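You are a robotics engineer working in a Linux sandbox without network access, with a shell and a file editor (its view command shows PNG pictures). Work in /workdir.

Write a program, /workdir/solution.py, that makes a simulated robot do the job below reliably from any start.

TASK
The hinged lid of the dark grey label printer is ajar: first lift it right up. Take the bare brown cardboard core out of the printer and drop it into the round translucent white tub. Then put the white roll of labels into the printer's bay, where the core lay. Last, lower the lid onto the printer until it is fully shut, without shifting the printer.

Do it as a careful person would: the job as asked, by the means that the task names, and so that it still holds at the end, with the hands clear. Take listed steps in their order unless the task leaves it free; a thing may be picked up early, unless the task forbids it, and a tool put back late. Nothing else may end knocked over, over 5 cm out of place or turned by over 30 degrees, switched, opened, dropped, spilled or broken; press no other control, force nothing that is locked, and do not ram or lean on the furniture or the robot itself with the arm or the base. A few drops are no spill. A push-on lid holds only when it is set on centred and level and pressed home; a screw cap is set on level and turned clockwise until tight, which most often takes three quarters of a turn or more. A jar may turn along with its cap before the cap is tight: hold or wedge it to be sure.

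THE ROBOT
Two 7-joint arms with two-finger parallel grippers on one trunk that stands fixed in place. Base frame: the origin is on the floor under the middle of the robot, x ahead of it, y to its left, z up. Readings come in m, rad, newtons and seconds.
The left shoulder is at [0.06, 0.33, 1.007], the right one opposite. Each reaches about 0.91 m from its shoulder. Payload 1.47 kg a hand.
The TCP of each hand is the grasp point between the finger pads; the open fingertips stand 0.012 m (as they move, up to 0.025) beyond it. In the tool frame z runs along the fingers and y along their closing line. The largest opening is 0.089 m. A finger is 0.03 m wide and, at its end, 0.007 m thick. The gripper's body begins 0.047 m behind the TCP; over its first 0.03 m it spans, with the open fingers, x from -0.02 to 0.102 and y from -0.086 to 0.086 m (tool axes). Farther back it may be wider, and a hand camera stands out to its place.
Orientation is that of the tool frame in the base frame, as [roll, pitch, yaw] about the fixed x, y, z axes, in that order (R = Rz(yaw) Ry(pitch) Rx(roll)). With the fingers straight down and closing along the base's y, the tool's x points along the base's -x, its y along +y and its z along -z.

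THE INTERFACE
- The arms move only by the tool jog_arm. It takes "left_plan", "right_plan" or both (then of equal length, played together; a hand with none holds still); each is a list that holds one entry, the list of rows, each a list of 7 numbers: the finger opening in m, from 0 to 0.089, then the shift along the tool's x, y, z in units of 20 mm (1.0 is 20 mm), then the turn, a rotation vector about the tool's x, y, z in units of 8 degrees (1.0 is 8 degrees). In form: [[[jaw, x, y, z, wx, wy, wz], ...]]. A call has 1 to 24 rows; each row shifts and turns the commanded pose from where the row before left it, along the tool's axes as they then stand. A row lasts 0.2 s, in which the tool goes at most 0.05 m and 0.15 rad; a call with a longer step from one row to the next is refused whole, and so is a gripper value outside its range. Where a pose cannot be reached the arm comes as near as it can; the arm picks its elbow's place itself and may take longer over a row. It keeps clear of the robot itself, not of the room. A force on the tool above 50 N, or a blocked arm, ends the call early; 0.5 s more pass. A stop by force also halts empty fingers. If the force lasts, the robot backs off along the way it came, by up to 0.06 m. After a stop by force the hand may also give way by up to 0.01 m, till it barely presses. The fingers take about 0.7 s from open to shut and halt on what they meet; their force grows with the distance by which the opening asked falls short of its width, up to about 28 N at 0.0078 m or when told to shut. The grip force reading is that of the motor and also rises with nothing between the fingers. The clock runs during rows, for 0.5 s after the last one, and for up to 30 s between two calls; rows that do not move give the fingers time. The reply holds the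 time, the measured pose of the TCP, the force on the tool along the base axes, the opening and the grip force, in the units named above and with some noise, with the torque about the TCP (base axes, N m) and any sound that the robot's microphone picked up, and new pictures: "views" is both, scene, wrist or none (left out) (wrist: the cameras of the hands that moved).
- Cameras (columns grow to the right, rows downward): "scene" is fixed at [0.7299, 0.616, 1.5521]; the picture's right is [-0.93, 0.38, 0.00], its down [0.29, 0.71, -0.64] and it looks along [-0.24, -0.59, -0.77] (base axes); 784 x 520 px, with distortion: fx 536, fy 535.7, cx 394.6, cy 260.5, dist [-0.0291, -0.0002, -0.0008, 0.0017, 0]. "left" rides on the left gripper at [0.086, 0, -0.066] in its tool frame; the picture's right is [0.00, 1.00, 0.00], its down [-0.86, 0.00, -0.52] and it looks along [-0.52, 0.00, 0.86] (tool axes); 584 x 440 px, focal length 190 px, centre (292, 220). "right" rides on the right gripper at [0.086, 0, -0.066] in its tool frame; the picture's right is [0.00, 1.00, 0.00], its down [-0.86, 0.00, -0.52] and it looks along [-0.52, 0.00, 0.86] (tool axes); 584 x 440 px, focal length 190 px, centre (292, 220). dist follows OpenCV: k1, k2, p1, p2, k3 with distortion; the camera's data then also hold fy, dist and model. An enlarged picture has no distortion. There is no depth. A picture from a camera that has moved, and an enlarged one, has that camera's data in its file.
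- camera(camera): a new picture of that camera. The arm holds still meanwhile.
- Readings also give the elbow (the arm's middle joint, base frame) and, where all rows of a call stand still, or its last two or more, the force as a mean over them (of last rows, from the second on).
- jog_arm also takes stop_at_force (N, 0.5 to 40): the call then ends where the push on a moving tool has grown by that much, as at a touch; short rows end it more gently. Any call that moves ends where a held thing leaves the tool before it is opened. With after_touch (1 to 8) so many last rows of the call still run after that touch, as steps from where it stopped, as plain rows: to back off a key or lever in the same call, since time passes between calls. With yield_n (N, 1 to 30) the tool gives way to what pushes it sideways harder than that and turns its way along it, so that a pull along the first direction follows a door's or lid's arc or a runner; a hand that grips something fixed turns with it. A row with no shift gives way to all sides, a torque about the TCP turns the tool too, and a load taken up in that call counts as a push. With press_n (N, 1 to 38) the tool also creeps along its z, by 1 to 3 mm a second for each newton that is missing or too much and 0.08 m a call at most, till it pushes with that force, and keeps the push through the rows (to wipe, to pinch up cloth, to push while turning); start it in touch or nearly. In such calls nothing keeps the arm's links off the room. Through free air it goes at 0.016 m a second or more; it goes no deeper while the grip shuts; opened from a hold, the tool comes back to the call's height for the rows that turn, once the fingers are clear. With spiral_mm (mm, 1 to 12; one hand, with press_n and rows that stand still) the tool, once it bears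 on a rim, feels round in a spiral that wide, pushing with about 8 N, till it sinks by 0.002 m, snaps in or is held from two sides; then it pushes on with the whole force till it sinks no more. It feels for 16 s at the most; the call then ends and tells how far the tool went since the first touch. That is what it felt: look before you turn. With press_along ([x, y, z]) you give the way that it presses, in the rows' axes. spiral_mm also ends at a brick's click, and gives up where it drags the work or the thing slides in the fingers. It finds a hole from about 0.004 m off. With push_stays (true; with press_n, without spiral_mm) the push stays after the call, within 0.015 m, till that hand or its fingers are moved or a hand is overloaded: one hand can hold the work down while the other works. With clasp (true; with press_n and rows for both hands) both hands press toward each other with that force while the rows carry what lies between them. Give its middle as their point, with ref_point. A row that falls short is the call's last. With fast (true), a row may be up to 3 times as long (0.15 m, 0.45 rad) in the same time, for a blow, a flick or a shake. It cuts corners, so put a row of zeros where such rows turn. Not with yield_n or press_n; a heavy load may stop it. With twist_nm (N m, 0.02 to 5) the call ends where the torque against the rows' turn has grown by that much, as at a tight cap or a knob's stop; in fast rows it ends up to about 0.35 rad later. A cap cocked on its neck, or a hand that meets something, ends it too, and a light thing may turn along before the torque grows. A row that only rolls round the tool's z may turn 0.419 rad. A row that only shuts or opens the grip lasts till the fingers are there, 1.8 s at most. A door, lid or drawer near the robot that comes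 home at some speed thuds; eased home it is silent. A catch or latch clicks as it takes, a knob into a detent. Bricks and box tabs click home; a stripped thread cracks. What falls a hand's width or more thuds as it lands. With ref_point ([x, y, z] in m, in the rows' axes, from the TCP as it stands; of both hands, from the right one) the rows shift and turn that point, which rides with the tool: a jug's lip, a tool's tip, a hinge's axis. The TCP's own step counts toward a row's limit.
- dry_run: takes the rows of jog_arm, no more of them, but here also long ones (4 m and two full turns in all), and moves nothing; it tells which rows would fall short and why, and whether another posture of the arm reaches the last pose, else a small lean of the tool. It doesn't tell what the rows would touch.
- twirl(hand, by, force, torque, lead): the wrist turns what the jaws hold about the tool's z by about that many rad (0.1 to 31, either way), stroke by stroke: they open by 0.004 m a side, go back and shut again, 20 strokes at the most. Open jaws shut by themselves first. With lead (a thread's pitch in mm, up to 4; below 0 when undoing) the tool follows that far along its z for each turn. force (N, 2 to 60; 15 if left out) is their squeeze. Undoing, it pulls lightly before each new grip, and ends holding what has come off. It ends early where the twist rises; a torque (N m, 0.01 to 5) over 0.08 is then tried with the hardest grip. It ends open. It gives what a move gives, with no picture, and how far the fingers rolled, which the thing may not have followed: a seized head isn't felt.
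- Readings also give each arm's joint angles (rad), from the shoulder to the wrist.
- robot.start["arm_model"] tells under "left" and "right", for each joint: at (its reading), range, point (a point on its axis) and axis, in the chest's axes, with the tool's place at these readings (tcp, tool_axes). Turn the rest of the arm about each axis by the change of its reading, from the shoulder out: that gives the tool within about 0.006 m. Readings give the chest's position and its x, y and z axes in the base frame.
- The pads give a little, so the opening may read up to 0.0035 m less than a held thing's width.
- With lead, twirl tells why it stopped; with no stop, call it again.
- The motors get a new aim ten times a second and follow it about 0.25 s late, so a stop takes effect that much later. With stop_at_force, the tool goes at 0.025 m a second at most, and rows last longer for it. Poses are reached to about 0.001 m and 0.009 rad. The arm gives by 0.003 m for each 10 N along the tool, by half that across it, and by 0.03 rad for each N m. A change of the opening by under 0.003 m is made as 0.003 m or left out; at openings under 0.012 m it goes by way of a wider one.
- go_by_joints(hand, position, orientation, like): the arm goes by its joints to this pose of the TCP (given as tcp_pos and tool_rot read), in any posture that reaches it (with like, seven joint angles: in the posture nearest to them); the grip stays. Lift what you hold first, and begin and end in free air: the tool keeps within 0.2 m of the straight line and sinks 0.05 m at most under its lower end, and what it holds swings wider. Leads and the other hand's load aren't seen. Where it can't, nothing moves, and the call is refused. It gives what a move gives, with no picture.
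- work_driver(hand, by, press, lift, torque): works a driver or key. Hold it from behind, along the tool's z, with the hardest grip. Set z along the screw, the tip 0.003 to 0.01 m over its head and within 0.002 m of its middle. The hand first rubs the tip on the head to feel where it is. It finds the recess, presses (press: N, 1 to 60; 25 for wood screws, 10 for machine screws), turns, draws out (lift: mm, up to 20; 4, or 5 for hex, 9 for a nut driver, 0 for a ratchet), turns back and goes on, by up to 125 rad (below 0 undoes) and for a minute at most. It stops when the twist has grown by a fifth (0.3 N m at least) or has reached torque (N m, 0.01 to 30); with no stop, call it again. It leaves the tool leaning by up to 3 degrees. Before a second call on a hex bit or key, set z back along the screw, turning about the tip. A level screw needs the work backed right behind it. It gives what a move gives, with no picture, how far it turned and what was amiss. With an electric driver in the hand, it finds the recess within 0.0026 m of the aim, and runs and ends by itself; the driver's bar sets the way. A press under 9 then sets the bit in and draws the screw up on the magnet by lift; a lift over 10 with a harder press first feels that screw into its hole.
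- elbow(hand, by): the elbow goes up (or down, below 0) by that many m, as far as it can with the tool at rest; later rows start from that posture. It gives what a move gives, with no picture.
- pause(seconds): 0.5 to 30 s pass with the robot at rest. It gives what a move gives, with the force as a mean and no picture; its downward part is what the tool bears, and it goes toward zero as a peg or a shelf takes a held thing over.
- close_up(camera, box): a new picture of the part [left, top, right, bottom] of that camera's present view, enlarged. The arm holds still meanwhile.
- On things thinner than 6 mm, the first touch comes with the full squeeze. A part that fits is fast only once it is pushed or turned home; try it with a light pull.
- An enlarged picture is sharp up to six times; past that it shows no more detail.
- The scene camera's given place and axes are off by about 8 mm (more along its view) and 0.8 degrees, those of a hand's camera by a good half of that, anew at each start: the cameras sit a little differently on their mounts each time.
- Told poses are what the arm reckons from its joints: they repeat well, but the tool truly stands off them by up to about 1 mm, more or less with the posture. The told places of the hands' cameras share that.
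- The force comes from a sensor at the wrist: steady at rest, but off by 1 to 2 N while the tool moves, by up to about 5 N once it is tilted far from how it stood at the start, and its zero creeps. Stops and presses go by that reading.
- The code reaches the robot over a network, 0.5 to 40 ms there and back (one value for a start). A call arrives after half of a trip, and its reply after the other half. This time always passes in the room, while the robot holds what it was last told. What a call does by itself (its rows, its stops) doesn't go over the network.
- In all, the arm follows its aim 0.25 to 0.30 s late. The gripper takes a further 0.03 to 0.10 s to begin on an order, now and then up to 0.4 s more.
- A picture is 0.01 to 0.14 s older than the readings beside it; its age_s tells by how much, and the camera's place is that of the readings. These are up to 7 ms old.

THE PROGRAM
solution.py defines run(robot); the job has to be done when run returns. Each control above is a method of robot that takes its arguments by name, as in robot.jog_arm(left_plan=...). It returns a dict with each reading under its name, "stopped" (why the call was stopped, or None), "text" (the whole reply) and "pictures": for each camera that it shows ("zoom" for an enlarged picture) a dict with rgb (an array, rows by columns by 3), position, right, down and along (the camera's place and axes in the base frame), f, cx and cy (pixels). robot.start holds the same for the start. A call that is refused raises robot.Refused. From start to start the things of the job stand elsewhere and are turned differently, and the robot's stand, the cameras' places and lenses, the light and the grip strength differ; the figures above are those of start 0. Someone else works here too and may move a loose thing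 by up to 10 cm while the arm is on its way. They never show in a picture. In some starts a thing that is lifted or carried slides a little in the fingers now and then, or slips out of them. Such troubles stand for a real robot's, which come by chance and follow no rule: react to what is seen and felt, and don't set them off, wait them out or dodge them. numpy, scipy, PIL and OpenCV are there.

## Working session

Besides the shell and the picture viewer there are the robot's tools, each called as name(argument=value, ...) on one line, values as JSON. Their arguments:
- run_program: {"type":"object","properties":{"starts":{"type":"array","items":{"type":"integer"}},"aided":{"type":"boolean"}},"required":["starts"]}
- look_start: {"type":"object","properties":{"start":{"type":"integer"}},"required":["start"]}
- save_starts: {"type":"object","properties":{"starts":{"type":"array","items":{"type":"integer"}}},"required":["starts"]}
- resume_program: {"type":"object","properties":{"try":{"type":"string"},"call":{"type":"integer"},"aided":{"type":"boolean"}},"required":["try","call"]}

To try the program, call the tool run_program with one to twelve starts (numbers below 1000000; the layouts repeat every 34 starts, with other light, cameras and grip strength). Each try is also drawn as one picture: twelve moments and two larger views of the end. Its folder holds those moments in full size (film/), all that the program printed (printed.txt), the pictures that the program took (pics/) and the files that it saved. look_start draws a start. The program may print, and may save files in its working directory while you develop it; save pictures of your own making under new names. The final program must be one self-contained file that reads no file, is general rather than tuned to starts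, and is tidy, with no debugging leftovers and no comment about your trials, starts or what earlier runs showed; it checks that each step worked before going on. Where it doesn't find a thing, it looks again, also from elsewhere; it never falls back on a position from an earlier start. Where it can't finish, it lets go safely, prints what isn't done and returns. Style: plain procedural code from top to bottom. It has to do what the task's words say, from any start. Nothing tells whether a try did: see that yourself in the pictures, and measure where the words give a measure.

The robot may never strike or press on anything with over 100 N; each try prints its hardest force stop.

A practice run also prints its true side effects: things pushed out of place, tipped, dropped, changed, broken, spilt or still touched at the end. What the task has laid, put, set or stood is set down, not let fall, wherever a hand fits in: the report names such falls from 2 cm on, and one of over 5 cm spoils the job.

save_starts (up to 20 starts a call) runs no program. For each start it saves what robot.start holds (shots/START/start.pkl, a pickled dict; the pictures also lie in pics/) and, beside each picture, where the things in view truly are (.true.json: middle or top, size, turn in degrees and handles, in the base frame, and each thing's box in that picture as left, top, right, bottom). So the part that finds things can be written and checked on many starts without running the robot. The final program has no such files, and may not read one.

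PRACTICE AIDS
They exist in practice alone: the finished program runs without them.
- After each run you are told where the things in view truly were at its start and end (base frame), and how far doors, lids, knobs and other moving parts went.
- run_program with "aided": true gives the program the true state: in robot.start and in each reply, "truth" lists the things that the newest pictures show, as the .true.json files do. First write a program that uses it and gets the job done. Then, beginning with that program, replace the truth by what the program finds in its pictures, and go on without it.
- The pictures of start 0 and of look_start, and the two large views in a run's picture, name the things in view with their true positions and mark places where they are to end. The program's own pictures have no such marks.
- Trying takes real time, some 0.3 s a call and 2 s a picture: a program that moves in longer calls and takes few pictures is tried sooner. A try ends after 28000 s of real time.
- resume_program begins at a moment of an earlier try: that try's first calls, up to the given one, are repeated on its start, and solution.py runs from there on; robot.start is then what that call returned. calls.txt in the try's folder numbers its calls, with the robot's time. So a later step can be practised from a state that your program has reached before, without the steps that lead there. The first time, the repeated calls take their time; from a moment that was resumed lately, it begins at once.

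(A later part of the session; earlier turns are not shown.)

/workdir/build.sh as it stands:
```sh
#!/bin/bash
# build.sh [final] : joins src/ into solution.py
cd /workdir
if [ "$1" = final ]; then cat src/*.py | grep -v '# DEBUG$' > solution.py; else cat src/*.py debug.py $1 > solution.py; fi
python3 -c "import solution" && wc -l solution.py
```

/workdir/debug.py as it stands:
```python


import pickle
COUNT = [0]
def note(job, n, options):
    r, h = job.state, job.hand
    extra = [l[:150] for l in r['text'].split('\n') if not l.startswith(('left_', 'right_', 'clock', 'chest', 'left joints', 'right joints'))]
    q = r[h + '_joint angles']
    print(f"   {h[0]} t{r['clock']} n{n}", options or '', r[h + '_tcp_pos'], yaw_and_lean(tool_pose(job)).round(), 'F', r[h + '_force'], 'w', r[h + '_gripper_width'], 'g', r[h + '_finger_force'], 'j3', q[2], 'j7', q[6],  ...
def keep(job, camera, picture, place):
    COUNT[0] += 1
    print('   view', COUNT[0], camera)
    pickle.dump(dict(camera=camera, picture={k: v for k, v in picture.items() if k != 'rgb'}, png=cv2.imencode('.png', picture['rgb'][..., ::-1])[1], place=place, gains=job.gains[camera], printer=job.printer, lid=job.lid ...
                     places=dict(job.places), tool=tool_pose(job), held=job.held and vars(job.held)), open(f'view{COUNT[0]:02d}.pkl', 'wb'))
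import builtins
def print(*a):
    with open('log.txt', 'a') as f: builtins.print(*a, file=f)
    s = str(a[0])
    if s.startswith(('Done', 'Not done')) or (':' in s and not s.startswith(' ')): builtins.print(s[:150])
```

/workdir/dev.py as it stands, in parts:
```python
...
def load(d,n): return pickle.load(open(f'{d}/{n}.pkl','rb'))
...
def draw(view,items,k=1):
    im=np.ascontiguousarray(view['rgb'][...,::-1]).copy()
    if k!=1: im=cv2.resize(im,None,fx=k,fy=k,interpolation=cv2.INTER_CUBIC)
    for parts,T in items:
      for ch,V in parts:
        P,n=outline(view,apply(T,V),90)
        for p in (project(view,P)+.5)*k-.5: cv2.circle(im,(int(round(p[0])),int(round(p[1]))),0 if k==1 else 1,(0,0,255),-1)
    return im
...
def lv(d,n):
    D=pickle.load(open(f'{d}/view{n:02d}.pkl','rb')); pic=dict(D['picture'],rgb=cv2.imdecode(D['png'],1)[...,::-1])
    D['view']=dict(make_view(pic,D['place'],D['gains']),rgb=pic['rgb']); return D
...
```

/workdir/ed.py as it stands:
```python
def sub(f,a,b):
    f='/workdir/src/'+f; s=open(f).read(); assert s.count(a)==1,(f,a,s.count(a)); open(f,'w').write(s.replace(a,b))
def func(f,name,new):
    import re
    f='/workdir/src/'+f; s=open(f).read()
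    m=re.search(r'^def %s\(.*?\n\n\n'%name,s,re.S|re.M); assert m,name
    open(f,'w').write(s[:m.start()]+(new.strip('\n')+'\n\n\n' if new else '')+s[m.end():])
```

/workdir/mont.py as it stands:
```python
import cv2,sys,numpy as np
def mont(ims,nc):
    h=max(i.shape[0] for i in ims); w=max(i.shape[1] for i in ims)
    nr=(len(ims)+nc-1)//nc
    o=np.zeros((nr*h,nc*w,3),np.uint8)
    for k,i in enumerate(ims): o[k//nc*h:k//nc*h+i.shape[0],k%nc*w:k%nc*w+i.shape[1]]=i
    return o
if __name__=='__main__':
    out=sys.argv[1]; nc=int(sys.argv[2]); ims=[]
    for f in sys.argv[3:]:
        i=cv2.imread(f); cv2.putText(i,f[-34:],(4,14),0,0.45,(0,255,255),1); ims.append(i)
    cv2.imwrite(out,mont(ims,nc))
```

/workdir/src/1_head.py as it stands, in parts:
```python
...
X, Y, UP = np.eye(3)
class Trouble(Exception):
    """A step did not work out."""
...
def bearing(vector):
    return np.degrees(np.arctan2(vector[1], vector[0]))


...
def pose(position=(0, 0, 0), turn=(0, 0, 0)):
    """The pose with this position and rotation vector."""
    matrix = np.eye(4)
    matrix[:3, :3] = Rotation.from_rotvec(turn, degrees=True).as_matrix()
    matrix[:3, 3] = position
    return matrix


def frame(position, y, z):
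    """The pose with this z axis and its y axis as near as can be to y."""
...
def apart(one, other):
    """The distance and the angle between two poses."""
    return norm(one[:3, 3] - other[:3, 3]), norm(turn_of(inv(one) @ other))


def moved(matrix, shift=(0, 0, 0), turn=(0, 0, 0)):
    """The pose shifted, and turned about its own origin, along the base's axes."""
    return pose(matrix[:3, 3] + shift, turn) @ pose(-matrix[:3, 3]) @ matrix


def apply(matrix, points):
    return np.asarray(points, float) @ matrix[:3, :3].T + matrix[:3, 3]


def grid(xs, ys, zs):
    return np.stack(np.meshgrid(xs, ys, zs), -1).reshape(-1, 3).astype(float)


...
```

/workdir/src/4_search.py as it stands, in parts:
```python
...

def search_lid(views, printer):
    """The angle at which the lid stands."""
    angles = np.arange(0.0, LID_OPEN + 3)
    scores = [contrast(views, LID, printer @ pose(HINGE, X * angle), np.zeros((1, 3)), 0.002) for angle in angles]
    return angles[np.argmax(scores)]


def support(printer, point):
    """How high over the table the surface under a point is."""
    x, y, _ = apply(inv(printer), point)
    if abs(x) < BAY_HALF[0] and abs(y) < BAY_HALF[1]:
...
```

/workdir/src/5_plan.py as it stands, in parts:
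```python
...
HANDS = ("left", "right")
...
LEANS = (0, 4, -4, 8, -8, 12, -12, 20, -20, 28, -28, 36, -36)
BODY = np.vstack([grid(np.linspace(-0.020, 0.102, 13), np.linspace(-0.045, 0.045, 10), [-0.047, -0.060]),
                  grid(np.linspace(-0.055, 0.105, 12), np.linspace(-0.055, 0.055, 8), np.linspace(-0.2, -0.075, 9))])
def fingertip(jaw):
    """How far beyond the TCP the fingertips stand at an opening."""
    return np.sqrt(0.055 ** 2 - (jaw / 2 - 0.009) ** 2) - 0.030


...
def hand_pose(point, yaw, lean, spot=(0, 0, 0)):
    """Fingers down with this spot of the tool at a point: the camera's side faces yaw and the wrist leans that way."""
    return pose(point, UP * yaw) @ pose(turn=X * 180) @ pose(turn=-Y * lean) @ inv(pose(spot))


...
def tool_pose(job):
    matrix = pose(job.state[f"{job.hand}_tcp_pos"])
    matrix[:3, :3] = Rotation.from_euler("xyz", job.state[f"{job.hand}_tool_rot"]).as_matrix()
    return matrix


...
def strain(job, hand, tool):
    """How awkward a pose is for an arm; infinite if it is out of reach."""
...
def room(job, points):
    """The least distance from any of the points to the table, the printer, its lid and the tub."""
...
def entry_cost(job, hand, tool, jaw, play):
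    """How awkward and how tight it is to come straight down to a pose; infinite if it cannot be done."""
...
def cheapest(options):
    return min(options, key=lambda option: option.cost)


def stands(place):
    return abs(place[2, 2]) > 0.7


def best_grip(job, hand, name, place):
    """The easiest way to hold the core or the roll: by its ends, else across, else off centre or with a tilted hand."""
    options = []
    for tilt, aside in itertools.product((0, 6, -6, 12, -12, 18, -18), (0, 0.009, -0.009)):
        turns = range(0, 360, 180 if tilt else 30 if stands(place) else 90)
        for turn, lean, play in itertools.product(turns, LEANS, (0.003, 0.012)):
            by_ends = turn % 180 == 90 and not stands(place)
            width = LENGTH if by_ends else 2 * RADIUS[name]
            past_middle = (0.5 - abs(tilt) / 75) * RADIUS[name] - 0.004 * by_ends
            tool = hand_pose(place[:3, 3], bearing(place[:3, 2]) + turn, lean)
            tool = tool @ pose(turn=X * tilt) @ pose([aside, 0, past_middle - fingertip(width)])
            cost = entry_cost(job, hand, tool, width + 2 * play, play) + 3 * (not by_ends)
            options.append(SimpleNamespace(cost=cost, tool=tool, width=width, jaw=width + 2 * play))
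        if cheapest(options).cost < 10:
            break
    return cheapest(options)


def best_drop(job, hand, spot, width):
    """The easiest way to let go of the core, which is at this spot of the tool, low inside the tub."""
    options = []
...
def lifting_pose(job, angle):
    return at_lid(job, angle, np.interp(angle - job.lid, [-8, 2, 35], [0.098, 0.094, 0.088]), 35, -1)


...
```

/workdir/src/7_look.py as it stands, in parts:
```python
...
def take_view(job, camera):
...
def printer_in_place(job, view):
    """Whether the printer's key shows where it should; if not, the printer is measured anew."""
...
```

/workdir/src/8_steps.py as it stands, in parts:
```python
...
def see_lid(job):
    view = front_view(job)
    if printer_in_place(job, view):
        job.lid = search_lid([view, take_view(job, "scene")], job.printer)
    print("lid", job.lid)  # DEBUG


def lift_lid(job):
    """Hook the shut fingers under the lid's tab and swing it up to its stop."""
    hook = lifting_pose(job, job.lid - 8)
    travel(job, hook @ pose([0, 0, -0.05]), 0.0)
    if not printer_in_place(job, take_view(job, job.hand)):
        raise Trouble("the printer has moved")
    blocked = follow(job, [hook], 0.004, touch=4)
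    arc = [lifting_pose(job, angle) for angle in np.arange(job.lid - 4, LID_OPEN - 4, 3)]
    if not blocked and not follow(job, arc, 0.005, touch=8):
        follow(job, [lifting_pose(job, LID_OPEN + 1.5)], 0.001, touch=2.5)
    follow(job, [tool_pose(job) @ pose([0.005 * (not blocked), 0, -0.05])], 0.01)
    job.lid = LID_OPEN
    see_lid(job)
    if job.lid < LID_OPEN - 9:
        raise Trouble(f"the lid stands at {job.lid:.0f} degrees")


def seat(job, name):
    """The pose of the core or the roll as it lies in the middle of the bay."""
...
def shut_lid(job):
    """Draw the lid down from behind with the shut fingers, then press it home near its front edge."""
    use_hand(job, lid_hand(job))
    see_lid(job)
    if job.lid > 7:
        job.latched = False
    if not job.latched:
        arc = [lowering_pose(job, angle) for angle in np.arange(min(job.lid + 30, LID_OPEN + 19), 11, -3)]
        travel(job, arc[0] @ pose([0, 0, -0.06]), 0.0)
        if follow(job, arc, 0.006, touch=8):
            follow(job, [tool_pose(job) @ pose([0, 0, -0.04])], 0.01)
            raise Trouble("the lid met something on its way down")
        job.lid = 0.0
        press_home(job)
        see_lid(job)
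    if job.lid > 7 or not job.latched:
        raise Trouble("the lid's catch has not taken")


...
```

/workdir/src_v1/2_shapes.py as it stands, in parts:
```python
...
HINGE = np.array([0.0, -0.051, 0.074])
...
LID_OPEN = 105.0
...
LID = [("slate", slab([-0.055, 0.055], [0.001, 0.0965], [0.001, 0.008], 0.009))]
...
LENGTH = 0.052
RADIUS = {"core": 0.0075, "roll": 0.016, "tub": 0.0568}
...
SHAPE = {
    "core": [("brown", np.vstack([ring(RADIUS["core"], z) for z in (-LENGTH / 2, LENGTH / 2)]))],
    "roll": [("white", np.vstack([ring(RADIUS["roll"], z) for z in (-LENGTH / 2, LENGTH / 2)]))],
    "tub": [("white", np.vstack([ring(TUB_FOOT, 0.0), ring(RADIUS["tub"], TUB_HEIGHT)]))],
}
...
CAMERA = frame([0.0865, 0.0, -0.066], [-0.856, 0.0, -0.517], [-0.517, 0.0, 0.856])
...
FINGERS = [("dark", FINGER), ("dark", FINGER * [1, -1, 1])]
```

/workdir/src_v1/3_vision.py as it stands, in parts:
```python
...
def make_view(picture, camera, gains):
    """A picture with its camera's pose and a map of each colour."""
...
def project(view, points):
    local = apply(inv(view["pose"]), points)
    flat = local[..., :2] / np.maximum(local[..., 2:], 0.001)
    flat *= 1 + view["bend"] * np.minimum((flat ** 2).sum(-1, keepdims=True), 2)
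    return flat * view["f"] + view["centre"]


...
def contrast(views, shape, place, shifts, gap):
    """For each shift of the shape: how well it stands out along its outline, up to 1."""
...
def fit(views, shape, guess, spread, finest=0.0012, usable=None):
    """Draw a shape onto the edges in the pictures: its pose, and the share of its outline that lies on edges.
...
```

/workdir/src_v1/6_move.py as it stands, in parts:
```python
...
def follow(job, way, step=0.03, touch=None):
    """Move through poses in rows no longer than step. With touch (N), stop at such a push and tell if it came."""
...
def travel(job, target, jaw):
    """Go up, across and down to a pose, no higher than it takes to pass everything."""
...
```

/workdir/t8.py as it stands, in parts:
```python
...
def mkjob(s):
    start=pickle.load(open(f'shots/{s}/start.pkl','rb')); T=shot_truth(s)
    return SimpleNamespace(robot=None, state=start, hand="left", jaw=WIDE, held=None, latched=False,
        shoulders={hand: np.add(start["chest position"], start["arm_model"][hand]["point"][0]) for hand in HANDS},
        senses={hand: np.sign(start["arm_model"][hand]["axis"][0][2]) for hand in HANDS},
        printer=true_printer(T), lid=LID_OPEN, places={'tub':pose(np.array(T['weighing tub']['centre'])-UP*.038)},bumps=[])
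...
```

run_program(starts=[34,35,41,42,46,52,47,51], aided=true)

```text
start 34: the program ran to its end; ended at 275 s after 152 calls; force stops 0; side effects: none; picture: runs/017_start34/film.png
truly, at the start (base frame, m): printer lid middle [0.687, 0.048, 0.848], turned to 24.6 degrees (shut 0.0, open 105.0); bare label core middle [0.682, 0.054, 0.777], turned -135.0 degrees; weighing tub middle [0.53, -0.006, 0.788], turned -50.0 degrees; thin used label roll middle [0.738, 0.291, 0.766], turned -123.0 degrees; printer's roll bay top [0.682, 0.054, 0.77], turned -135.0 degrees; print key middle [0.606, 0.087, 0.826], slid to -0.0 (shut 0.0, open 0.002); label printer middle [0.657, 0.079, 0.787], turned -135.0 degrees
truly, at the end (base frame, m): printer lid middle [0.683, 0.053, 0.828], turned to -0.0 degrees (shut 0.0, open 105.0); bare label core middle [0.528, -0.004, 0.761], turned -152.0 degrees; weighing tub middle [0.53, -0.006, 0.788], turned -50.0 degrees; thin used label roll middle [0.679, 0.056, 0.786], turned -135.0 degrees; rubber stamp middle [0.389, -0.544, 0.839], turned -135.0 degrees; ink pad middle [0.46, -0.65, 0.808], turned -135.0 degrees; print key middle [0.606, 0.087, 0.826], slid to -0.0 (shut 0.0, open 0.002); label printer middle [0.657, 0.079, 0.787], turned -135.0 degrees
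truly, parts that move: printer lid turns from 0 (shut) to 105 (open) degrees: 24.6 at the start, -0 to 105 on the way, -0 at the end; print key slides from 0 (shut) to 2 (open) mm: -0 at the start, -0 to -0 on the way, -0 at the end; tare key slides from 0 (shut) to 2 (open) mm: -0 at the start, -0 to -0 on the way, -0 at the end; on/off key slides from 0 (shut) to 2 (open) mm: -0 at the start, -0 to -0 on the way, -0 at the end
LET GO core at 0.016 -> [-1.  0. 24.] yaw 1.0 z [0.77, 0.785]
drop_core: the core is not in the fingers
LET GO roll at 0.051 -> [75. 32. 23.] yaw -37.0 z [0.75, 0.802]
load_roll: the roll is not in the fingers
load_roll: the roll has to be taken anew by its ends
Done.

start 35: the program ran to its end; ended at 303 s after 162 calls; force stops 0; side effects: none; picture: runs/017_start35/film.png
truly, at the start (base frame, m): printer lid middle [0.652, 0.013, 0.848], turned to 24.6 degrees (shut 0.0, open 105.0); bare label core middle [0.646, 0.019, 0.777], turned -135.0 degrees; weighing tub middle [0.498, -0.082, 0.788], turned 30.0 degrees; thin used label roll middle [0.694, 0.254, 0.766], turned -33.0 degrees; printer's roll bay top [0.646, 0.019, 0.77], turned -135.0 degrees; print key middle [0.571, 0.052, 0.826], slid to -0.0 (shut 0.0, open 0.002); label printer middle [0.622, 0.043, 0.787], turned -135.0 degrees
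truly, at the end (base frame, m): printer lid middle [0.647, 0.017, 0.828], turned to -0.0 degrees (shut 0.0, open 105.0); bare label core middle [0.499, -0.085, 0.762], turned 41.0 degrees; weighing tub middle [0.496, -0.083, 0.788], turned 31.0 degrees; thin used label roll middle [0.645, 0.02, 0.786], turned 45.0 degrees; printer's roll bay top [0.646, 0.018, 0.77], turned -135.0 degrees; rubber stamp middle [0.354, -0.58, 0.839], turned -135.0 degrees; print key middle [0.571, 0.052, 0.826], slid to -0.0 (shut 0.0, open 0.002); ink pad middle [0.424, -0.686, 0.808], turned -135.0 degrees; label printer middle [0.622, 0.043, 0.787], turned -135.0 degrees
truly, parts that move: printer lid turns from 0 (shut) to 105 (open) degrees: 24.6 at the start, -0 to 105 on the way, -0 at the end; print key slides from 0 (shut) to 2 (open) mm: -0 at the start, -0 to -0 on the way, -0 at the end; tare key slides from 0 (shut) to 2 (open) mm: -0 at the start, -0 to -0 on the way, -0 at the end; on/off key slides from 0 (shut) to 2 (open) mm: -0 at the start, -0 to -0 on the way, -0 at the end
LET GO core at 0.089 -> [-99. -21.   8.] yaw 2.0 z [0.748, 0.767]
drop_core: the core is not in the fingers
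LET GO roll at 0.051 -> [104.   5.  26.] yaw 12.0 z [0.75, 0.802]
load_roll: the roll is not in the fingers
load_roll: the roll has to be taken anew by its ends
Done.

start 41: the program ran to its end; ended at 321 s after 165 calls; force stops 0; side effects: none; picture: runs/017_start41/film.png
truly, at the start (base frame, m): printer lid middle [0.616, -0.022, 0.848], turned to 24.6 degrees (shut 0.0, open 105.0); bare label core middle [0.611, -0.017, 0.777], turned -135.0 degrees; weighing tub middle [0.39, -0.02, 0.788], turned -132.0 degrees; thin used label roll middle [0.723, 0.345, 0.766], turned 153.0 degrees; printer's roll bay top [0.611, -0.017, 0.77], turned -135.0 degrees; print key middle [0.535, 0.016, 0.826], slid to -0.0 (shut 0.0, open 0.002); label printer middle [0.586, 0.008, 0.787], turned -135.0 degrees
truly, at the end (base frame, m): printer lid middle [0.612, -0.018, 0.828], turned to -0.0 degrees (shut 0.0, open 105.0); bare label core middle [0.386, -0.014, 0.762], turned -120.0 degrees; weighing tub middle [0.39, -0.02, 0.788], turned -132.0 degrees; thin used label roll middle [0.61, -0.014, 0.786], turned -135.0 degrees; printer's roll bay top [0.611, -0.017, 0.77], turned -135.0 degrees; rubber stamp middle [0.318, -0.615, 0.839], turned -135.0 degrees; print key middle [0.535, 0.016, 0.826], slid to -0.0 (shut 0.0, open 0.002); ink pad middle [0.389, -0.721, 0.808], turned -135.0 degrees; label printer middle [0.586, 0.008, 0.787], turned -135.0 degrees
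truly, parts that move: printer lid turns from 0 (shut) to 105 (open) degrees: 24.6 at the start, -0 to 105 on the way, -0 at the end; print key slides from 0 (shut) to 2 (open) mm: -0 at the start, -0 to -0 on the way, -0 at the end; tare key slides from 0 (shut) to 2 (open) mm: -0 at the start, -0 to -0 on the way, -0 at the end; on/off key slides from 0 (shut) to 2 (open) mm: -0 at the start, -0 to -0 on the way, -0 at the end; right box flap turns from 90 (shut) to -12 (open) degrees: -12 at the start, -12 to -12 on the way, -12 at the end
LET GO core at 0.033 -> [-17. -11.  27.] yaw 1.0 z [0.77, 0.785]
drop_core: the core is not in the fingers
drop_core: the core is not in the fingers
LET GO roll at 0.035 -> [-0. 24. 52.] yaw -90.0 z [0.774, 0.832]
load_roll: the roll is not in the fingers
load_roll: the roll has to be taken anew by its ends
Done.

start 42: the program ran to its end; ended at 134 s after 67 calls; force stops 0; side effects: none; picture: runs/017_start42/film.png
truly, at the start (base frame, m): printer lid middle [0.687, -0.022, 0.848], turned to 24.6 degrees (shut 0.0, open 105.0); bare label core middle [0.682, -0.017, 0.777], turned -135.0 degrees; weighing tub middle [0.473, -0.083, 0.788], turned 169.0 degrees; thin used label roll middle [0.645, 0.157, 0.766], turned -61.0 degrees; printer's roll bay top [0.682, -0.017, 0.77], turned -135.0 degrees; print key middle [0.606, 0.016, 0.826], slid to -0.0 (shut 0.0, open 0.002); label printer middle [0.657, 0.008, 0.787], turned -135.0 degrees
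truly, at the end (base frame, m): printer lid middle [0.73, -0.065, 0.871], turned to 105.0 degrees (shut 0.0, open 105.0); bare label core middle [0.665, -0.045, 0.782], turned -71.0 degrees; weighing tub middle [0.473, -0.083, 0.788], turned 169.0 degrees; thin used label roll middle [0.645, 0.157, 0.766], turned -61.0 degrees; printer's roll bay top [0.682, -0.017, 0.77], turned -135.0 degrees; rubber stamp middle [0.389, -0.615, 0.839], turned -135.0 degrees; print key middle [0.606, 0.016, 0.826], slid to -0.0 (shut 0.0, open 0.002)
truly, parts that move: printer lid turns from 0 (shut) to 105 (open) degrees: 24.6 at the start, 24.6 to 105 on the way, 105 at the end; print key slides from 0 (shut) to 2 (open) mm: -0 at the start, -0 to -0 on the way, -0 at the end; tare key slides from 0 (shut) to 2 (open) mm: -0 at the start, -0 to -0 on the way, -0 at the end; on/off key slides from 0 (shut) to 2 (open) mm: -0 at the start, -0 to -0 on the way, -0 at the end
LET GO core at 0.050 -> [-32.  -7.  31.] yaw 64.0 z [0.768, 0.797]
drop_core: the core is not in the fingers
drop_core: the right hand cannot get at the core
drop_core: the right hand cannot get at the core
drop_core: the right hand cannot get at the core
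drop_core: the right hand cannot get at the core
drop_core: the right hand cannot get at the core
drop_core: the right hand cannot get at the core
drop_core: the right hand cannot get at the core
Not done: drop the core into the tub, put the roll into the bay, shut the lid

start 46: the program ran to its end; ended at 239 s after 128 calls; force stops 0; side effects: none; picture: runs/017_start46/film.png
truly, at the start (base frame, m): printer lid middle [0.652, 0.013, 0.848], turned to 24.6 degrees (shut 0.0, open 105.0); bare label core middle [0.646, 0.019, 0.777], turned -135.0 degrees; weighing tub middle [0.533, -0.078, 0.788], turned 35.0 degrees; thin used label roll middle [0.776, 0.117, 0.766], turned -104.0 degrees; printer's roll bay top [0.646, 0.019, 0.77], turned -135.0 degrees; print key middle [0.571, 0.052, 0.826], slid to -0.0 (shut 0.0, open 0.002); label printer middle [0.622, 0.043, 0.787], turned -135.0 degrees
truly, at the end (base frame, m): printer lid middle [0.647, 0.017, 0.828], turned to -0.0 degrees (shut 0.0, open 105.0); bare label core middle [0.539, -0.078, 0.762], turned 81.0 degrees; weighing tub middle [0.533, -0.078, 0.788], turned 35.0 degrees; rubber stamp middle [0.354, -0.58, 0.839], turned -135.0 degrees; print key middle [0.57, 0.052, 0.826], slid to -0.0 (shut 0.0, open 0.002); ink pad middle [0.424, -0.686, 0.808], turned -135.0 degrees; label printer middle [0.621, 0.043, 0.787], turned -135.0 degrees
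truly, parts that move: printer lid turns from 0 (shut) to 105 (open) degrees: 24.6 at the start, -0 to 105 on the way, -0 at the end; print key slides from 0 (shut) to 2 (open) mm: -0 at the start, -0 to -0 on the way, -0 at the end; tare key slides from 0 (shut) to 2 (open) mm: -0 at the start, -0 to -0 on the way, -0 at the end; on/off key slides from 0 (shut) to 2 (open) mm: -0 at the start, -0 to -0 on the way, -0 at the end
LET GO core at 0.049 -> [ 7.  0. 28.] yaw -2.0 z [0.769, 0.786]
drop_core: the core is not in the fingers
LET GO roll at 0.065 -> [ 94. -19.  16.] yaw -56.0 z [0.75, 0.783]
load_roll: the roll is not in the fingers
Done.

start 52: the program ran to its end; ended at 132 s after 66 calls; force stops 0; side effects: none; picture: runs/017_start52/film.png
truly, at the start (base frame, m): printer lid middle [0.652, -0.058, 0.848], turned to 24.6 degrees (shut 0.0, open 105.0); bare label core middle [0.646, -0.052, 0.777], turned -135.0 degrees; weighing tub middle [0.581, -0.206, 0.788], turned 130.0 degrees; thin used label roll middle [0.814, 0.07, 0.766], turned 55.0 degrees; printer's roll bay top [0.646, -0.052, 0.77], turned -135.0 degrees; print key middle [0.571, -0.019, 0.826], slid to -0.0 (shut 0.0, open 0.002); label printer middle [0.622, -0.027, 0.787], turned -135.0 degrees
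truly, at the end (base frame, m): printer lid middle [0.694, -0.1, 0.871], turned to 105.0 degrees (shut 0.0, open 105.0); bare label core middle [0.595, -0.117, 0.758], turned 13.0 degrees; weighing tub middle [0.58, -0.206, 0.788], turned 130.0 degrees; thin used label roll middle [0.814, 0.07, 0.766], turned 55.0 degrees; printer's roll bay top [0.646, -0.052, 0.77], turned -135.0 degrees; print key middle [0.571, -0.019, 0.826], slid to -0.0 (shut 0.0, open 0.002); rubber stamp middle [0.354, -0.65, 0.839], turned -135.0 degrees
truly, parts that move: printer lid turns from 0 (shut) to 105 (open) degrees: 24.6 at the start, 24.6 to 105 on the way, 105 at the end; print key slides from 0 (shut) to 2 (open) mm: -0 at the start, -0 to -0 on the way, -0 at the end; tare key slides from 0 (shut) to 2 (open) mm: -0 at the start, -0 to -0 on the way, -0 at the end; on/off key slides from 0 (shut) to 2 (open) mm: -0 at the start, -0 to -0 on the way, -0 at the end
LET GO core at 0.083 -> [-82.  -8.   8.] yaw -32.0 z [0.748, 0.767]
drop_core: the core is not in the fingers
drop_core: the right hand cannot get at the core
drop_core: the right hand cannot get at the core
drop_core: the right hand cannot get at the core
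drop_core: the right hand cannot get at the core
drop_core: the right hand cannot get at the core
drop_core: the right hand cannot get at the core
drop_core: the right hand cannot get at the core
Not done: drop the core into the tub, put the roll into the bay, shut the lid

start 47: the program ran to its end; ended at 287 s after 153 calls; force stops 0; side effects: none; picture: runs/017_start47/film.png
truly, at the start (base frame, m): printer lid middle [0.616, -0.023, 0.848], turned to 24.6 degrees (shut 0.0, open 105.0); bare label core middle [0.611, -0.017, 0.777], turned -135.0 degrees; weighing tub middle [0.385, -0.071, 0.788], turned -122.0 degrees; thin used label roll middle [0.612, 0.234, 0.766], turned 121.0 degrees; printer's roll bay top [0.611, -0.017, 0.77], turned -135.0 degrees; print key middle [0.535, 0.016, 0.826], slid to -0.0 (shut 0.0, open 0.002); label printer middle [0.586, 0.008, 0.787], turned -135.0 degrees
truly, at the end (base frame, m): printer lid middle [0.612, -0.018, 0.828], turned to -0.0 degrees (shut 0.0, open 105.0); bare label core middle [0.384, -0.07, 0.761], turned -120.0 degrees; weighing tub middle [0.385, -0.071, 0.788], turned -122.0 degrees; thin used label roll middle [0.613, -0.019, 0.786], turned -135.0 degrees; print key middle [0.535, 0.016, 0.826], slid to -0.0 (shut 0.0, open 0.002); rubber stamp middle [0.318, -0.615, 0.839], turned -135.0 degrees
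truly, parts that move: printer lid turns from 0 (shut) to 105 (open) degrees: 24.6 at the start, -0 to 105 on the way, -0 at the end; print key slides from 0 (shut) to 2 (open) mm: -0 at the start, -0 to -0 on the way, -0 at the end; tare key slides from 0 (shut) to 2 (open) mm: -0 at the start, -0 to -0 on the way, -0 at the end; on/off key slides from 0 (shut) to 2 (open) mm: -0 at the start, -0 to -0 on the way, -0 at the end
LET GO core at 0.036 -> [-19.   0.  28.] yaw 0.0 z [0.769, 0.786]
drop_core: the core is not in the fingers
LET GO roll at 0.100 -> [80. 66. 26.] yaw -32.0 z [0.75, 0.802]
load_roll: the roll is not in the fingers
load_roll: the roll has to be taken anew by its ends
Done.

start 51: the program ran to its end; ended at 178 s after 96 calls; force stops 0; side effects: label roll was dropped, not set down; thin used label roll was let fall 6 cm into its place; picture: runs/017_start51/film.png
truly, at the start (base frame, m): printer lid middle [0.687, -0.022, 0.848], turned to 24.6 degrees (shut 0.0, open 105.0); bare label core middle [0.682, -0.017, 0.777], turned -135.0 degrees; weighing tub middle [0.579, -0.128, 0.788], turned 64.0 degrees; thin used label roll middle [0.592, 0.172, 0.766], turned 157.0 degrees; printer's roll bay top [0.682, -0.017, 0.77], turned -135.0 degrees; print key middle [0.606, 0.016, 0.826], slid to -0.0 (shut 0.0, open 0.002); label printer middle [0.657, 0.008, 0.787], turned -135.0 degrees
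truly, at the end (base frame, m): printer lid middle [0.683, -0.018, 0.828], turned to -0.0 degrees (shut 0.0, open 105.0); bare label core middle [0.581, -0.129, 0.762], turned -119.0 degrees; weighing tub middle [0.579, -0.128, 0.788], turned 64.0 degrees; thin used label roll middle [0.689, -0.006, 0.786], turned -136.0 degrees; printer's roll bay top [0.682, -0.017, 0.77], turned -135.0 degrees; rubber stamp middle [0.389, -0.615, 0.839], turned -135.0 degrees
truly, parts that move: printer lid turns from 0 (shut) to 105 (open) degrees: 24.6 at the start, -0 to 105 on the way, -0 at the end; print key slides from 0 (shut) to 2 (open) mm: -0 at the start, -0 to -0 on the way, -0 at the end; tare key slides from 0 (shut) to 2 (open) mm: -0 at the start, -0 to -0 on the way, -0 at the end; on/off key slides from 0 (shut) to 2 (open) mm: -0 at the start, -0 to -0 on the way, -0 at the end
LET GO core at 0.034 -> [-22.  -0.  27.] yaw -2.0 z [0.77, 0.785]
drop_core: the core is not in the fingers
LET GO roll at 0.035 -> [12.  2. 36.] yaw -1.0 z [0.764, 0.809]
load_roll: the roll is not in the fingers
Done.
```

```bash
cd /workdir && cat > t10.py <<'EOF'
import os; os.environ['OMP_NUM_THREADS']='1'; os.environ['OPENBLAS_NUM_THREADS']='1'
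from t8 import *
from multiprocessing import Pool
def feas(job,name,place,tilts,asides,skews,shallow,leans=(0,8,-8,20,-20,36,-36)):
    for tilt,aside,skew in itertools.product(tilts,asides,skews):
        for turn,lean in itertools.product(range(0,360,180 if tilt or abs(aside)>.012 else 90),leans):
            by_ends=turn%180==90; width=LENGTH if by_ends else 2*RADIUS[name]
            past=(0.5-abs(tilt)/75)*RADIUS[name]-0.004*by_ends
            if shallow and not by_ends: past=0.0025
            jaw=round(width+.006+np.radians(abs(skew))*(2*RADIUS[name] if by_ends else .03),4)
            tool=hand_pose(place[:3,3],bearing(place[:3,2])+turn,0)@pose([aside,0,0],[tilt,0,0])@pose(turn=UP*skew)@pose(turn=-Y*lean)@pose([0,0,past-fingertip(width)])
            if min(strain(job,h,tool) for h in HANDS)<np.inf and min(entry_cost(job,h,tool,jaw,.003) for h in HANDS)<np.inf: return True
    return False
T=(0,6,-6,12,-12,18,-18); A=(0,.009,-.009); A2=A+(.018,-.018,.027,-.027)
SETS={'now':(T,A,(0,),False),'shallow':(T,A,(0,),True),'aside':(T,A2,(0,),True),'skew':(T,A2,(15,-15),True)}
def P(job,name,u,v,yaw,lev): return job.printer@frame([u,v,lev+RADIUS[name]],UP,[np.cos(np.radians(yaw)),np.sin(np.radians(yaw)),0])
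def one(a):
    s,name,u,v,yaw,lev=a; job=mkjob(s); p=P(job,name,u,v,yaw,lev)
    for k,S in SETS.items():
        if feas(job,name,p,*S): return k
    return 'none'
if __name__=='__main__':
    rng=np.random.default_rng(0); import collections
    C=[(8,'core',-.032,-.007,64,.02),(18,'core',-.082,-.008,-32,0),(17,'roll',.012,.002,-1,.02),(17,'roll',.022,-.002,-1,.02),(9,'core',.01,.037,2,.02)]
    with Pool() as Q:
        print(Q.map(one,C))
        for tag,name,lev,f in (('bay','core',.02,lambda:(rng.uniform(-.04,.04),rng.uniform(-.03,.03),rng.uniform(-90,90))),('gap','core',0,lambda:(rng.uniform(-.11,-.065),rng.uniform(-.04,.06),rng.normal(0,30))),('rollside','roll',0,lambda:(rng.uniform(.07,.11),rng.uniform(-.02,.07),rng.normal(0,50)))):
            L=[]
            while len(L)<30:
                s=int(rng.integers(20)); job=mkjob(s); a=f()
                if room(job,apply(P(job,name,*a,lev),SHAPE[name][0][1]))>-.0005: L.append((s,name,*a,lev))
            print(tag,collections.Counter(Q.map(one,L)),flush=True)
EOF
time timeout 560 python3 t10.py
```

```text
['aside', 'none', 'shallow', 'none', 'none']
bay Counter({'now': 24, 'none': 6})
gap Counter({'now': 23, 'none': 3, 'shallow': 2, 'skew': 1, 'aside': 1})
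rollside Counter({'now': 30})
real	0m37.425s
user	1m3.138s
sys	0m0.415s
```

```bash
cd /workdir && python3 - <<'EOF'
from ed import *
func('5_plan.py','best_grip','''
def best_grip(job, hand, name, place):
    """The easiest way to hold the core or the roll: by its ends, else across, else off centre or with a tilted hand."""
    styles = [(30 if stands(place) else 90, 0, aside) for aside in (0, 0.009, -0.009)]
    if not stands(place):
        styles += [(180, tilt, aside) for aside in (0, 0.011, -0.011, 0.024, -0.024) for tilt in TILTS]
    options = []
    for spacing, tilt, aside in styles:
        for turn, lean, play in itertools.product(range(0, 360, spacing), LEANS, (0.003, 0.012)):
            by_ends = turn % 180 == 90 and not stands(place)
            width = LENGTH if by_ends else 2 * RADIUS[name]
            past_middle = 0.0025 if tilt else 0.5 * RADIUS[name] - 0.004 * by_ends
            tool = hand_pose(place[:3, 3], bearing(place[:3, 2]) + turn, 0) @ pose(X * aside, X * tilt)
            tool = tool @ pose(turn=-Y * lean) @ pose([0, 0, past_middle - fingertip(width)])
            cost = entry_cost(job, hand, tool, width + 2 * play, play) + 3 * (not by_ends)
            options.append(SimpleNamespace(cost=cost, tool=tool, width=width, jaw=width + 2 * play))
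        if cheapest(options).cost < 10:
            break
    return cheapest(options)
''')
sub('5_plan.py','BODY = np','TILTS = (0, 6, -6, 12, -12, 18, -18)\nBODY = np')
EOF
cat > t11.py <<'EOF'
from dev import *
import re
def share_of(view):
    steps = np.arange(-0.014, 0.0141, 0.002); shifts = grid(steps, steps, steps)
    guess = pose(shifts[np.argmax(contrast([view], FINGERS, np.eye(4), shifts, 0.0015))])
    f,s=fit([view], FINGERS, guess, [0.01] * 3 + [0.3] * 3, 0.001, usable=lambda points: points[:, 2] > 0.6 * points[:, 0] - 0.010)
    return round(float(s),2),round(float(abs(f[:3,3]).max()*1000))
import sys
for d in sorted(glob.glob(sys.argv[1])):
    fs=sorted(glob.glob(d+'/pics/*zoom.png')); S=[]
    for k in range(0,len(fs)-3,4):
        j=json.load(open(fs[k][:-3]+'json')); j['rgb']=np.max([cv2.imread(f)[...,::-1] for f in fs[k:k+4]],0)
        S.append(share_of(make_view(j,CAMERA,1.0)))
    L=open(d+'/log.txt').read()
    print(d[5:],S,'lid',' '.join(re.findall(r'lid (\d+)\.0',L)),'key',min(re.findall(r'^key .*\] (\S+)',L,re.M)),'press',re.findall(r'^press (\d+) \S+ True',L,re.M),'core',re.findall(r'^look core \w+ \[\((\S+),',L,re.M)[:2])
EOF
python3 t11.py 'runs/01[127]_*'
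```

```text
011_start1 [(1.0, 8), (1.0, 3)] lid 24 104 104 104 4 key 1.0 press ['16'] core ['0.68', '0.67']
011_start10 [(1.0, 4), (1.0, 9)] lid 24 100 100 100 3 key 1.0 press ['16'] core ['0.7', '0.63']
011_start11 [(1.0, 3), (1.0, 3)] lid 25 103 104 104 3 key 1.0 press ['16'] core ['0.81', '0.87']
011_start12 [(1.0, 7), (1.0, 9)] lid 25 103 103 103 3 key 1.0 press ['16'] core ['0.76', '0.8']
011_start13 [(1.0, 1)] lid 25 105 105 105 4 key 1.0 press ['16'] core ['0.69', '0.78']
011_start7 [(1.0, 8), (1.0, 7)] lid 25 106 107 106 4 key 1.0 press ['16'] core ['0.66', '0.74']
011_start8 [(0.98, 3), (1.0, 5)] lid 25 103 103 103 3 key 1.0 press ['16'] core ['0.74', '0.81']
011_start9 [(1.0, 10), (1.0, 5)] lid 25 103 102 103 4 key 1.0 press ['16'] core ['0.71', '0.77']
012_start14 [(1.0, 7), (1.0, 3)] lid 25 105 105 105 5 key 1.0 press ['16'] core ['0.79', '0.83']
012_start15 [(1.0, 3)] lid 24 106 106 106 3 key 1.0 press ['16'] core ['0.75', '0.81']
012_start16 [(0.98, 3)] lid 24 102 98 97 4 key 1.0 press ['16'] core ['0.9', '0.88']
012_start17 [(1.0, 2)] lid 25 103 103 103 4 key 1.0 press ['16'] core ['0.72', '0.87']
012_start18 [(1.0, 2), (1.0, 5)] lid 24 103 104 103 3 key 1.0 press ['24'] core ['0.69', '0.79']
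012_start19 [(1.0, 2)] lid 24 103 103 103 4 key 1.0 press ['16'] core ['0.81', '0.85']
012_start34 [(1.0, 9)] lid 25 104 key 1.0 press [] core ['0.85', '0.83']
012_start36 [(1.0, 1)] lid 25 102 103 102 3 key 1.0 press ['16'] core ['0.81', '0.86']
012_start37 [(0.98, 5), (1.0, 6)] lid 25 103 104 104 5 key 1.0 press ['16'] core ['0.63', '0.72']
012_start38 [(1.0, 5)] lid 25 102 102 102 3 key 1.0 press ['16'] core ['0.72', '0.85']
012_start39 [(1.0, 10), (1.0, 3)] lid 25 106 106 106 2 key 1.0 press ['16'] core ['0.76', '0.8']
012_start40 [(1.0, 5), (1.0, 1)] lid 25 103 103 103 4 key 1.0 press ['16'] core ['0.74', '0.76']
017_start34 [(1.0, 9)] lid 24 105 105 105 3 key 1.0 press ['16'] core ['0.84', '0.86']
017_start35 [(1.0, 7), (1.0, 3)] lid 25 105 105 105 5 key 1.0 press ['16'] core ['0.78', '0.81']
017_start41 [(1.0, 7), (1.0, 4)] lid 25 101 102 103 3 key 1.0 press ['16'] core ['0.57', '0.74']
017_start42 [(1.0, 5)] lid 24 103 key 1.0 press [] core ['0.67', '0.76']
017_start46 [(1.0, 4), (1.0, 7)] lid 25 105 104 105 2 key 1.0 press ['16'] core ['0.79', '0.82']
017_start47 [(1.0, 2)] lid 25 103 103 103 4 key 1.0 press ['16'] core ['0.73', '0.86']
017_start51 [(1.0, 6)] lid 25 98 98 4 key 1.0 press ['16'] core ['0.79', '0.88']
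017_start52 [(1.0, 5)] lid 24 103 key 1.0 press [] core ['0.74', '0.78']
```

```bash
cd /workdir && cat > t12.py <<'EOF'
from dev import *
import re
ims=[]
for d in ('runs/012_start16','runs/017_start51'):
    L=open(d+'/log.txt').read(); n=int(re.findall(r'view (\d+) scene\nlid 9',L)[0])
    for k in (n-1,n):
        D=lv(d,k); v=D['view']; P=D['printer']
        print(d,k,np.array([contrast([v],LID,P@pose(HINGE,X*a),np.zeros((1,3)),.002)[0] for a in range(87,112,3)]))
        im=draw(v,[(LID,P@pose(HINGE,X*105))],3); c=(project(v,apply(P,[0,-.06,.12]))*3).astype(int)
        ims.append((255*(im[max(0,c[1]-170):c[1]+170,c[0]-190:c[0]+190]/255)**.6).astype(np.uint8))
cv2.imwrite('v/a.png',mont(ims,4))
EOF
python3 t12.py
```

```text
runs/012_start16 33 [0.16 0.26 0.4  0.45 0.44 0.43 0.44 0.42 0.4 ]
runs/012_start16 34 [0.09 0.08 0.07 0.07 0.08 0.06 0.05 0.05 0.05]
runs/017_start51 5 [0.14 0.18 0.27 0.33 0.36 0.37 0.36 0.33 0.28]
runs/017_start51 6 [0.15 0.14 0.16 0.26 0.24 0.15 0.1  0.09 0.11]
```

View /workdir/v/a.png

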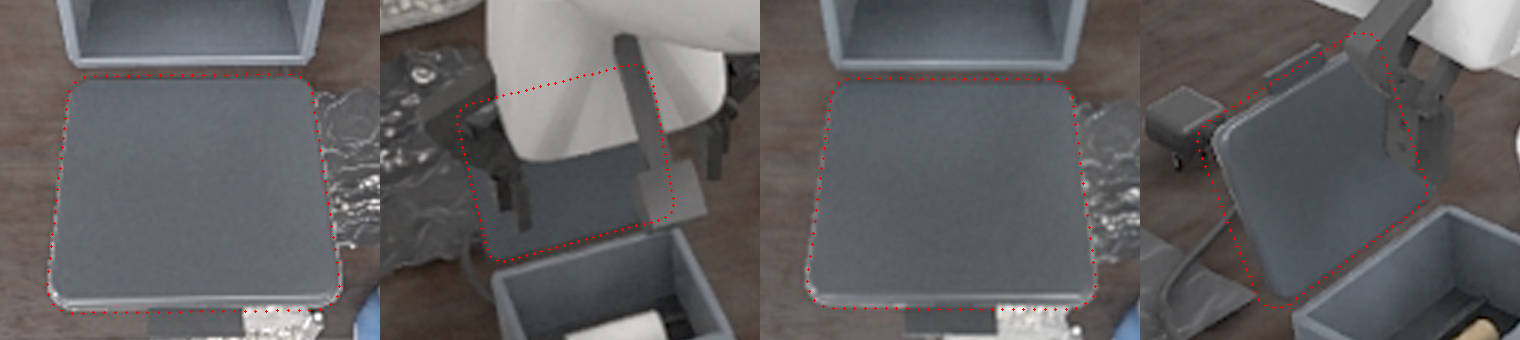

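```bash
cd /workdir && for d in runs/01[1247]_*; do grep -m1 "force': 2.5" $d/log.txt | sed 's/.* n\([0-9]*\) {.*stopped in row \([0-9]*\).*/\2\/\1/; s/.* n\([0-9]*\) {.*/free\/\1/'; done | sort | uniq -c | paste -sd' '; python3 - <<'EOF'
from ed import *
func('4_search.py','search_lid','''
def search_lid(views, printer):
    """The angle at which the lid stands. Its outline hardly changes near either end, so there that end is given."""
    angles = np.arange(0.0, LID_OPEN + 3)
    scores = [contrast(views, LID, printer @ pose(HINGE, X * angle), np.zeros((1, 3)), 0.002) for angle in angles]
    angle = angles[np.argmax(scores)]
    if angle > LID_OPEN - 15:
        return LID_OPEN
    return angle if angle > 11 else 0.0
''')
func('8_steps.py','lift_lid','''
def lift_lid(job):
    """Hook the shut fingers under the lid's tab and swing it up to its stop."""
    hook, stop = lifting_pose(job, job.lid - 8), lifting_pose(job, LID_OPEN + 2.5)
    arc = [lifting_pose(job, angle) for angle in np.arange(job.lid - 4, LID_OPEN - 4, 3)]
    travel(job, hook @ pose([0, 0, -0.05]), 0.0)
    if not printer_in_place(job, take_view(job, job.hand)):
        raise Trouble("the printer has moved")
    hooked = not follow(job, [hook], 0.004, touch=4)
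    if hooked and not follow(job, arc, 0.005, touch=8):
        follow(job, [stop], 0.001, touch=2.5)
    at_stop = apart(tool_pose(job), stop)[0] < 0.012
    follow(job, [tool_pose(job) @ pose([0.005 if hooked else 0, 0, -0.05])], 0.01)
    job.lid = LID_OPEN
    see_lid(job)
    if not at_stop or job.lid < LID_OPEN:
        raise Trouble("the lid is not right up")
''')
sub('8_steps.py','    if job.lid > 7:\n','    if job.lid > 0:\n')
sub('8_steps.py','if job.lid > 7 or','if job.lid > 0 or')
EOF
grep -h '^press' runs/01[1247]_*/log.txt | awk '{k=$2" "$4; n[k]++; if(!(k in lo)||$3<lo[k])lo[k]=$3; if($3>hi[k])hi[k]=$3} END{for(k in n)print k,n[k],lo[k],hi[k]}' | sort -n
```

```text
      2 10/13       1 11/13       7 12/13       1 12/14      11 13/13       4 13/14       1 13/15       3 14/14       5 14/15       2 15/15       1 9/13
6 False 27 0.1106 0.113
16 False 1 0.1116 0.1116
16 True 26 0.107 0.1113
24 True 1 0.1079 0.1079
```

```bash
cd /workdir && cat > x_move.py <<'EOF'

# test only: falsifies remembered places, as if things had been moved since they were seen
SEEN = set()
_close_in, _measure, _wide = close_in, measure_printer, wide_views
def way(job):
    a = np.random.default_rng(int(job.robot.start['pictures']['scene']['rgb'].sum()) + len(SEEN)).uniform(100, 230)
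    return pose(turn=UP * a)[:3, 0]
def close_in(job, name, plan):
    if name != 'core' and name not in SEEN:
        SEEN.add(name); job.places[name] = moved(job.places[name], way(job) * .09)
    return _close_in(job, name, plan)
def measure_printer(job):
    _measure(job)
    if 'printer' not in SEEN:
        SEEN.add('printer'); job.printer = moved(job.printer, way(job) * .05, UP * 10)
def wide_views(job):
    return itertools.islice(_wide(job), 1, None)
EOF
./build.sh x_move.py
```

```text
1037 solution.py
```

run_program(starts=[70,72,84], aided=true)

```text
start 70: the program ran to its end; ended at 173 s after 100 calls; force stops 0; side effects: none; picture: runs/018_start70/film.png
truly, at the start (base frame, m): printer lid middle [0.687, -0.023, 0.848], turned to 24.6 degrees (shut 0.0, open 105.0); bare label core middle [0.682, -0.017, 0.777], turned -135.0 degrees; weighing tub middle [0.542, -0.097, 0.788], turned -130.0 degrees; thin used label roll middle [0.634, 0.186, 0.766], turned -72.0 degrees; printer's roll bay top [0.682, -0.017, 0.77], turned -135.0 degrees; print key middle [0.606, 0.016, 0.826], slid to -0.0 (shut 0.0, open 0.002)
truly, at the end (base frame, m): printer lid middle [0.683, -0.018, 0.828], turned to -0.0 degrees (shut 0.0, open 105.0); bare label core middle [0.54, -0.095, 0.761], turned -130.0 degrees; weighing tub middle [0.542, -0.097, 0.788], turned -130.0 degrees; thin used label roll middle [0.682, -0.015, 0.786], turned -134.0 degrees; printer's roll bay top [0.682, -0.017, 0.77], turned -135.0 degrees; rubber stamp middle [0.389, -0.615, 0.839], turned -135.0 degrees; print key middle [0.606, 0.016, 0.826], slid to -0.0 (shut 0.0, open 0.002)
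truly, parts that move: printer lid turns from 0 (shut) to 105 (open) degrees: 24.6 at the start, -0 to 105 on the way, -0 at the end; print key slides from 0 (shut) to 2 (open) mm: -0 at the start, -0 to -0 on the way, -0 at the end; tare key slides from 0 (shut) to 2 (open) mm: -0 at the start, -0 to -0 on the way, -0 at the end; on/off key slides from 0 (shut) to 2 (open) mm: -0 at the start, -0 to -0 on the way, -0 at the end
lift_lid: the printer has moved
Done.

start 72: the program ran to its end; ended at 196 s after 107 calls; force stops 0; side effects: none; picture: runs/018_start72/film.png
truly, at the start (base frame, m): printer lid middle [0.687, -0.022, 0.848], turned to 24.6 degrees (shut 0.0, open 105.0); bare label core middle [0.682, -0.017, 0.777], turned -135.0 degrees; weighing tub middle [0.718, -0.324, 0.788], turned -161.0 degrees; thin used label roll middle [0.634, 0.19, 0.766], turned -10.0 degrees; printer's roll bay top [0.682, -0.017, 0.77], turned -135.0 degrees; print key middle [0.606, 0.016, 0.826], slid to -0.0 (shut 0.0, open 0.002); label printer middle [0.657, 0.008, 0.787], turned -135.0 degrees
truly, at the end (base frame, m): printer lid middle [0.683, -0.018, 0.828], turned to -0.0 degrees (shut 0.0, open 105.0); bare label core middle [0.717, -0.322, 0.761], turned -112.0 degrees; weighing tub middle [0.718, -0.324, 0.788], turned -161.0 degrees; thin used label roll middle [0.682, -0.017, 0.786], turned 45.0 degrees; printer's roll bay top [0.682, -0.017, 0.77], turned -135.0 degrees; rubber stamp middle [0.389, -0.615, 0.839], turned -135.0 degrees; print key middle [0.606, 0.016, 0.826], slid to -0.0 (shut 0.0, open 0.002)
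truly, parts that move: printer lid turns from 0 (shut) to 105 (open) degrees: 24.6 at the start, -0 to 105 on the way, -0 at the end; print key slides from 0 (shut) to 2 (open) mm: -0 at the start, -0 to -0 on the way, -0 at the end; tare key slides from 0 (shut) to 2 (open) mm: -0 at the start, -0 to -0 on the way, -0 at the end; on/off key slides from 0 (shut) to 2 (open) mm: -0 at the start, -0 to -0 on the way, -0 at the end
lift_lid: the printer has moved
Done.

start 84: the program ran to its end; ended at 186 s after 104 calls; force stops 0; side effects: none; picture: runs/018_start84/film.png
truly, at the start (base frame, m): printer lid middle [0.723, 0.013, 0.848], turned to 24.6 degrees (shut 0.0, open 105.0); bare label core middle [0.717, 0.019, 0.777], turned -135.0 degrees; weighing tub middle [0.547, -0.016, 0.788], turned 142.0 degrees; thin used label roll middle [0.73, 0.309, 0.766], turned 122.0 degrees; printer's roll bay top [0.717, 0.019, 0.77], turned -135.0 degrees; print key middle [0.641, 0.052, 0.826], slid to -0.0 (shut 0.0, open 0.002)
truly, at the end (base frame, m): printer lid middle [0.718, 0.017, 0.828], turned to -0.0 degrees (shut 0.0, open 105.0); bare label core middle [0.548, -0.019, 0.762], turned -150.0 degrees; weighing tub middle [0.547, -0.016, 0.788], turned 142.0 degrees; printer's roll bay top [0.717, 0.019, 0.77], turned -135.0 degrees; rubber stamp middle [0.424, -0.58, 0.839], turned -135.0 degrees; ink pad middle [0.495, -0.686, 0.808], turned -135.0 degrees; print key middle [0.641, 0.052, 0.826], slid to -0.0 (shut 0.0, open 0.002)
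truly, parts that move: printer lid turns from 0 (shut) to 105 (open) degrees: 24.6 at the start, -0 to 105 on the way, -0 at the end; print key slides from 0 (shut) to 2 (open) mm: -0 at the start, -0 to -0 on the way, -0 at the end; tare key slides from 0 (shut) to 2 (open) mm: -0 at the start, -0 to -0 on the way, -0 at the end; on/off key slides from 0 (shut) to 2 (open) mm: -0 at the start, -0 to -0 on the way, -0 at the end
lift_lid: the printer has moved
Done.
```

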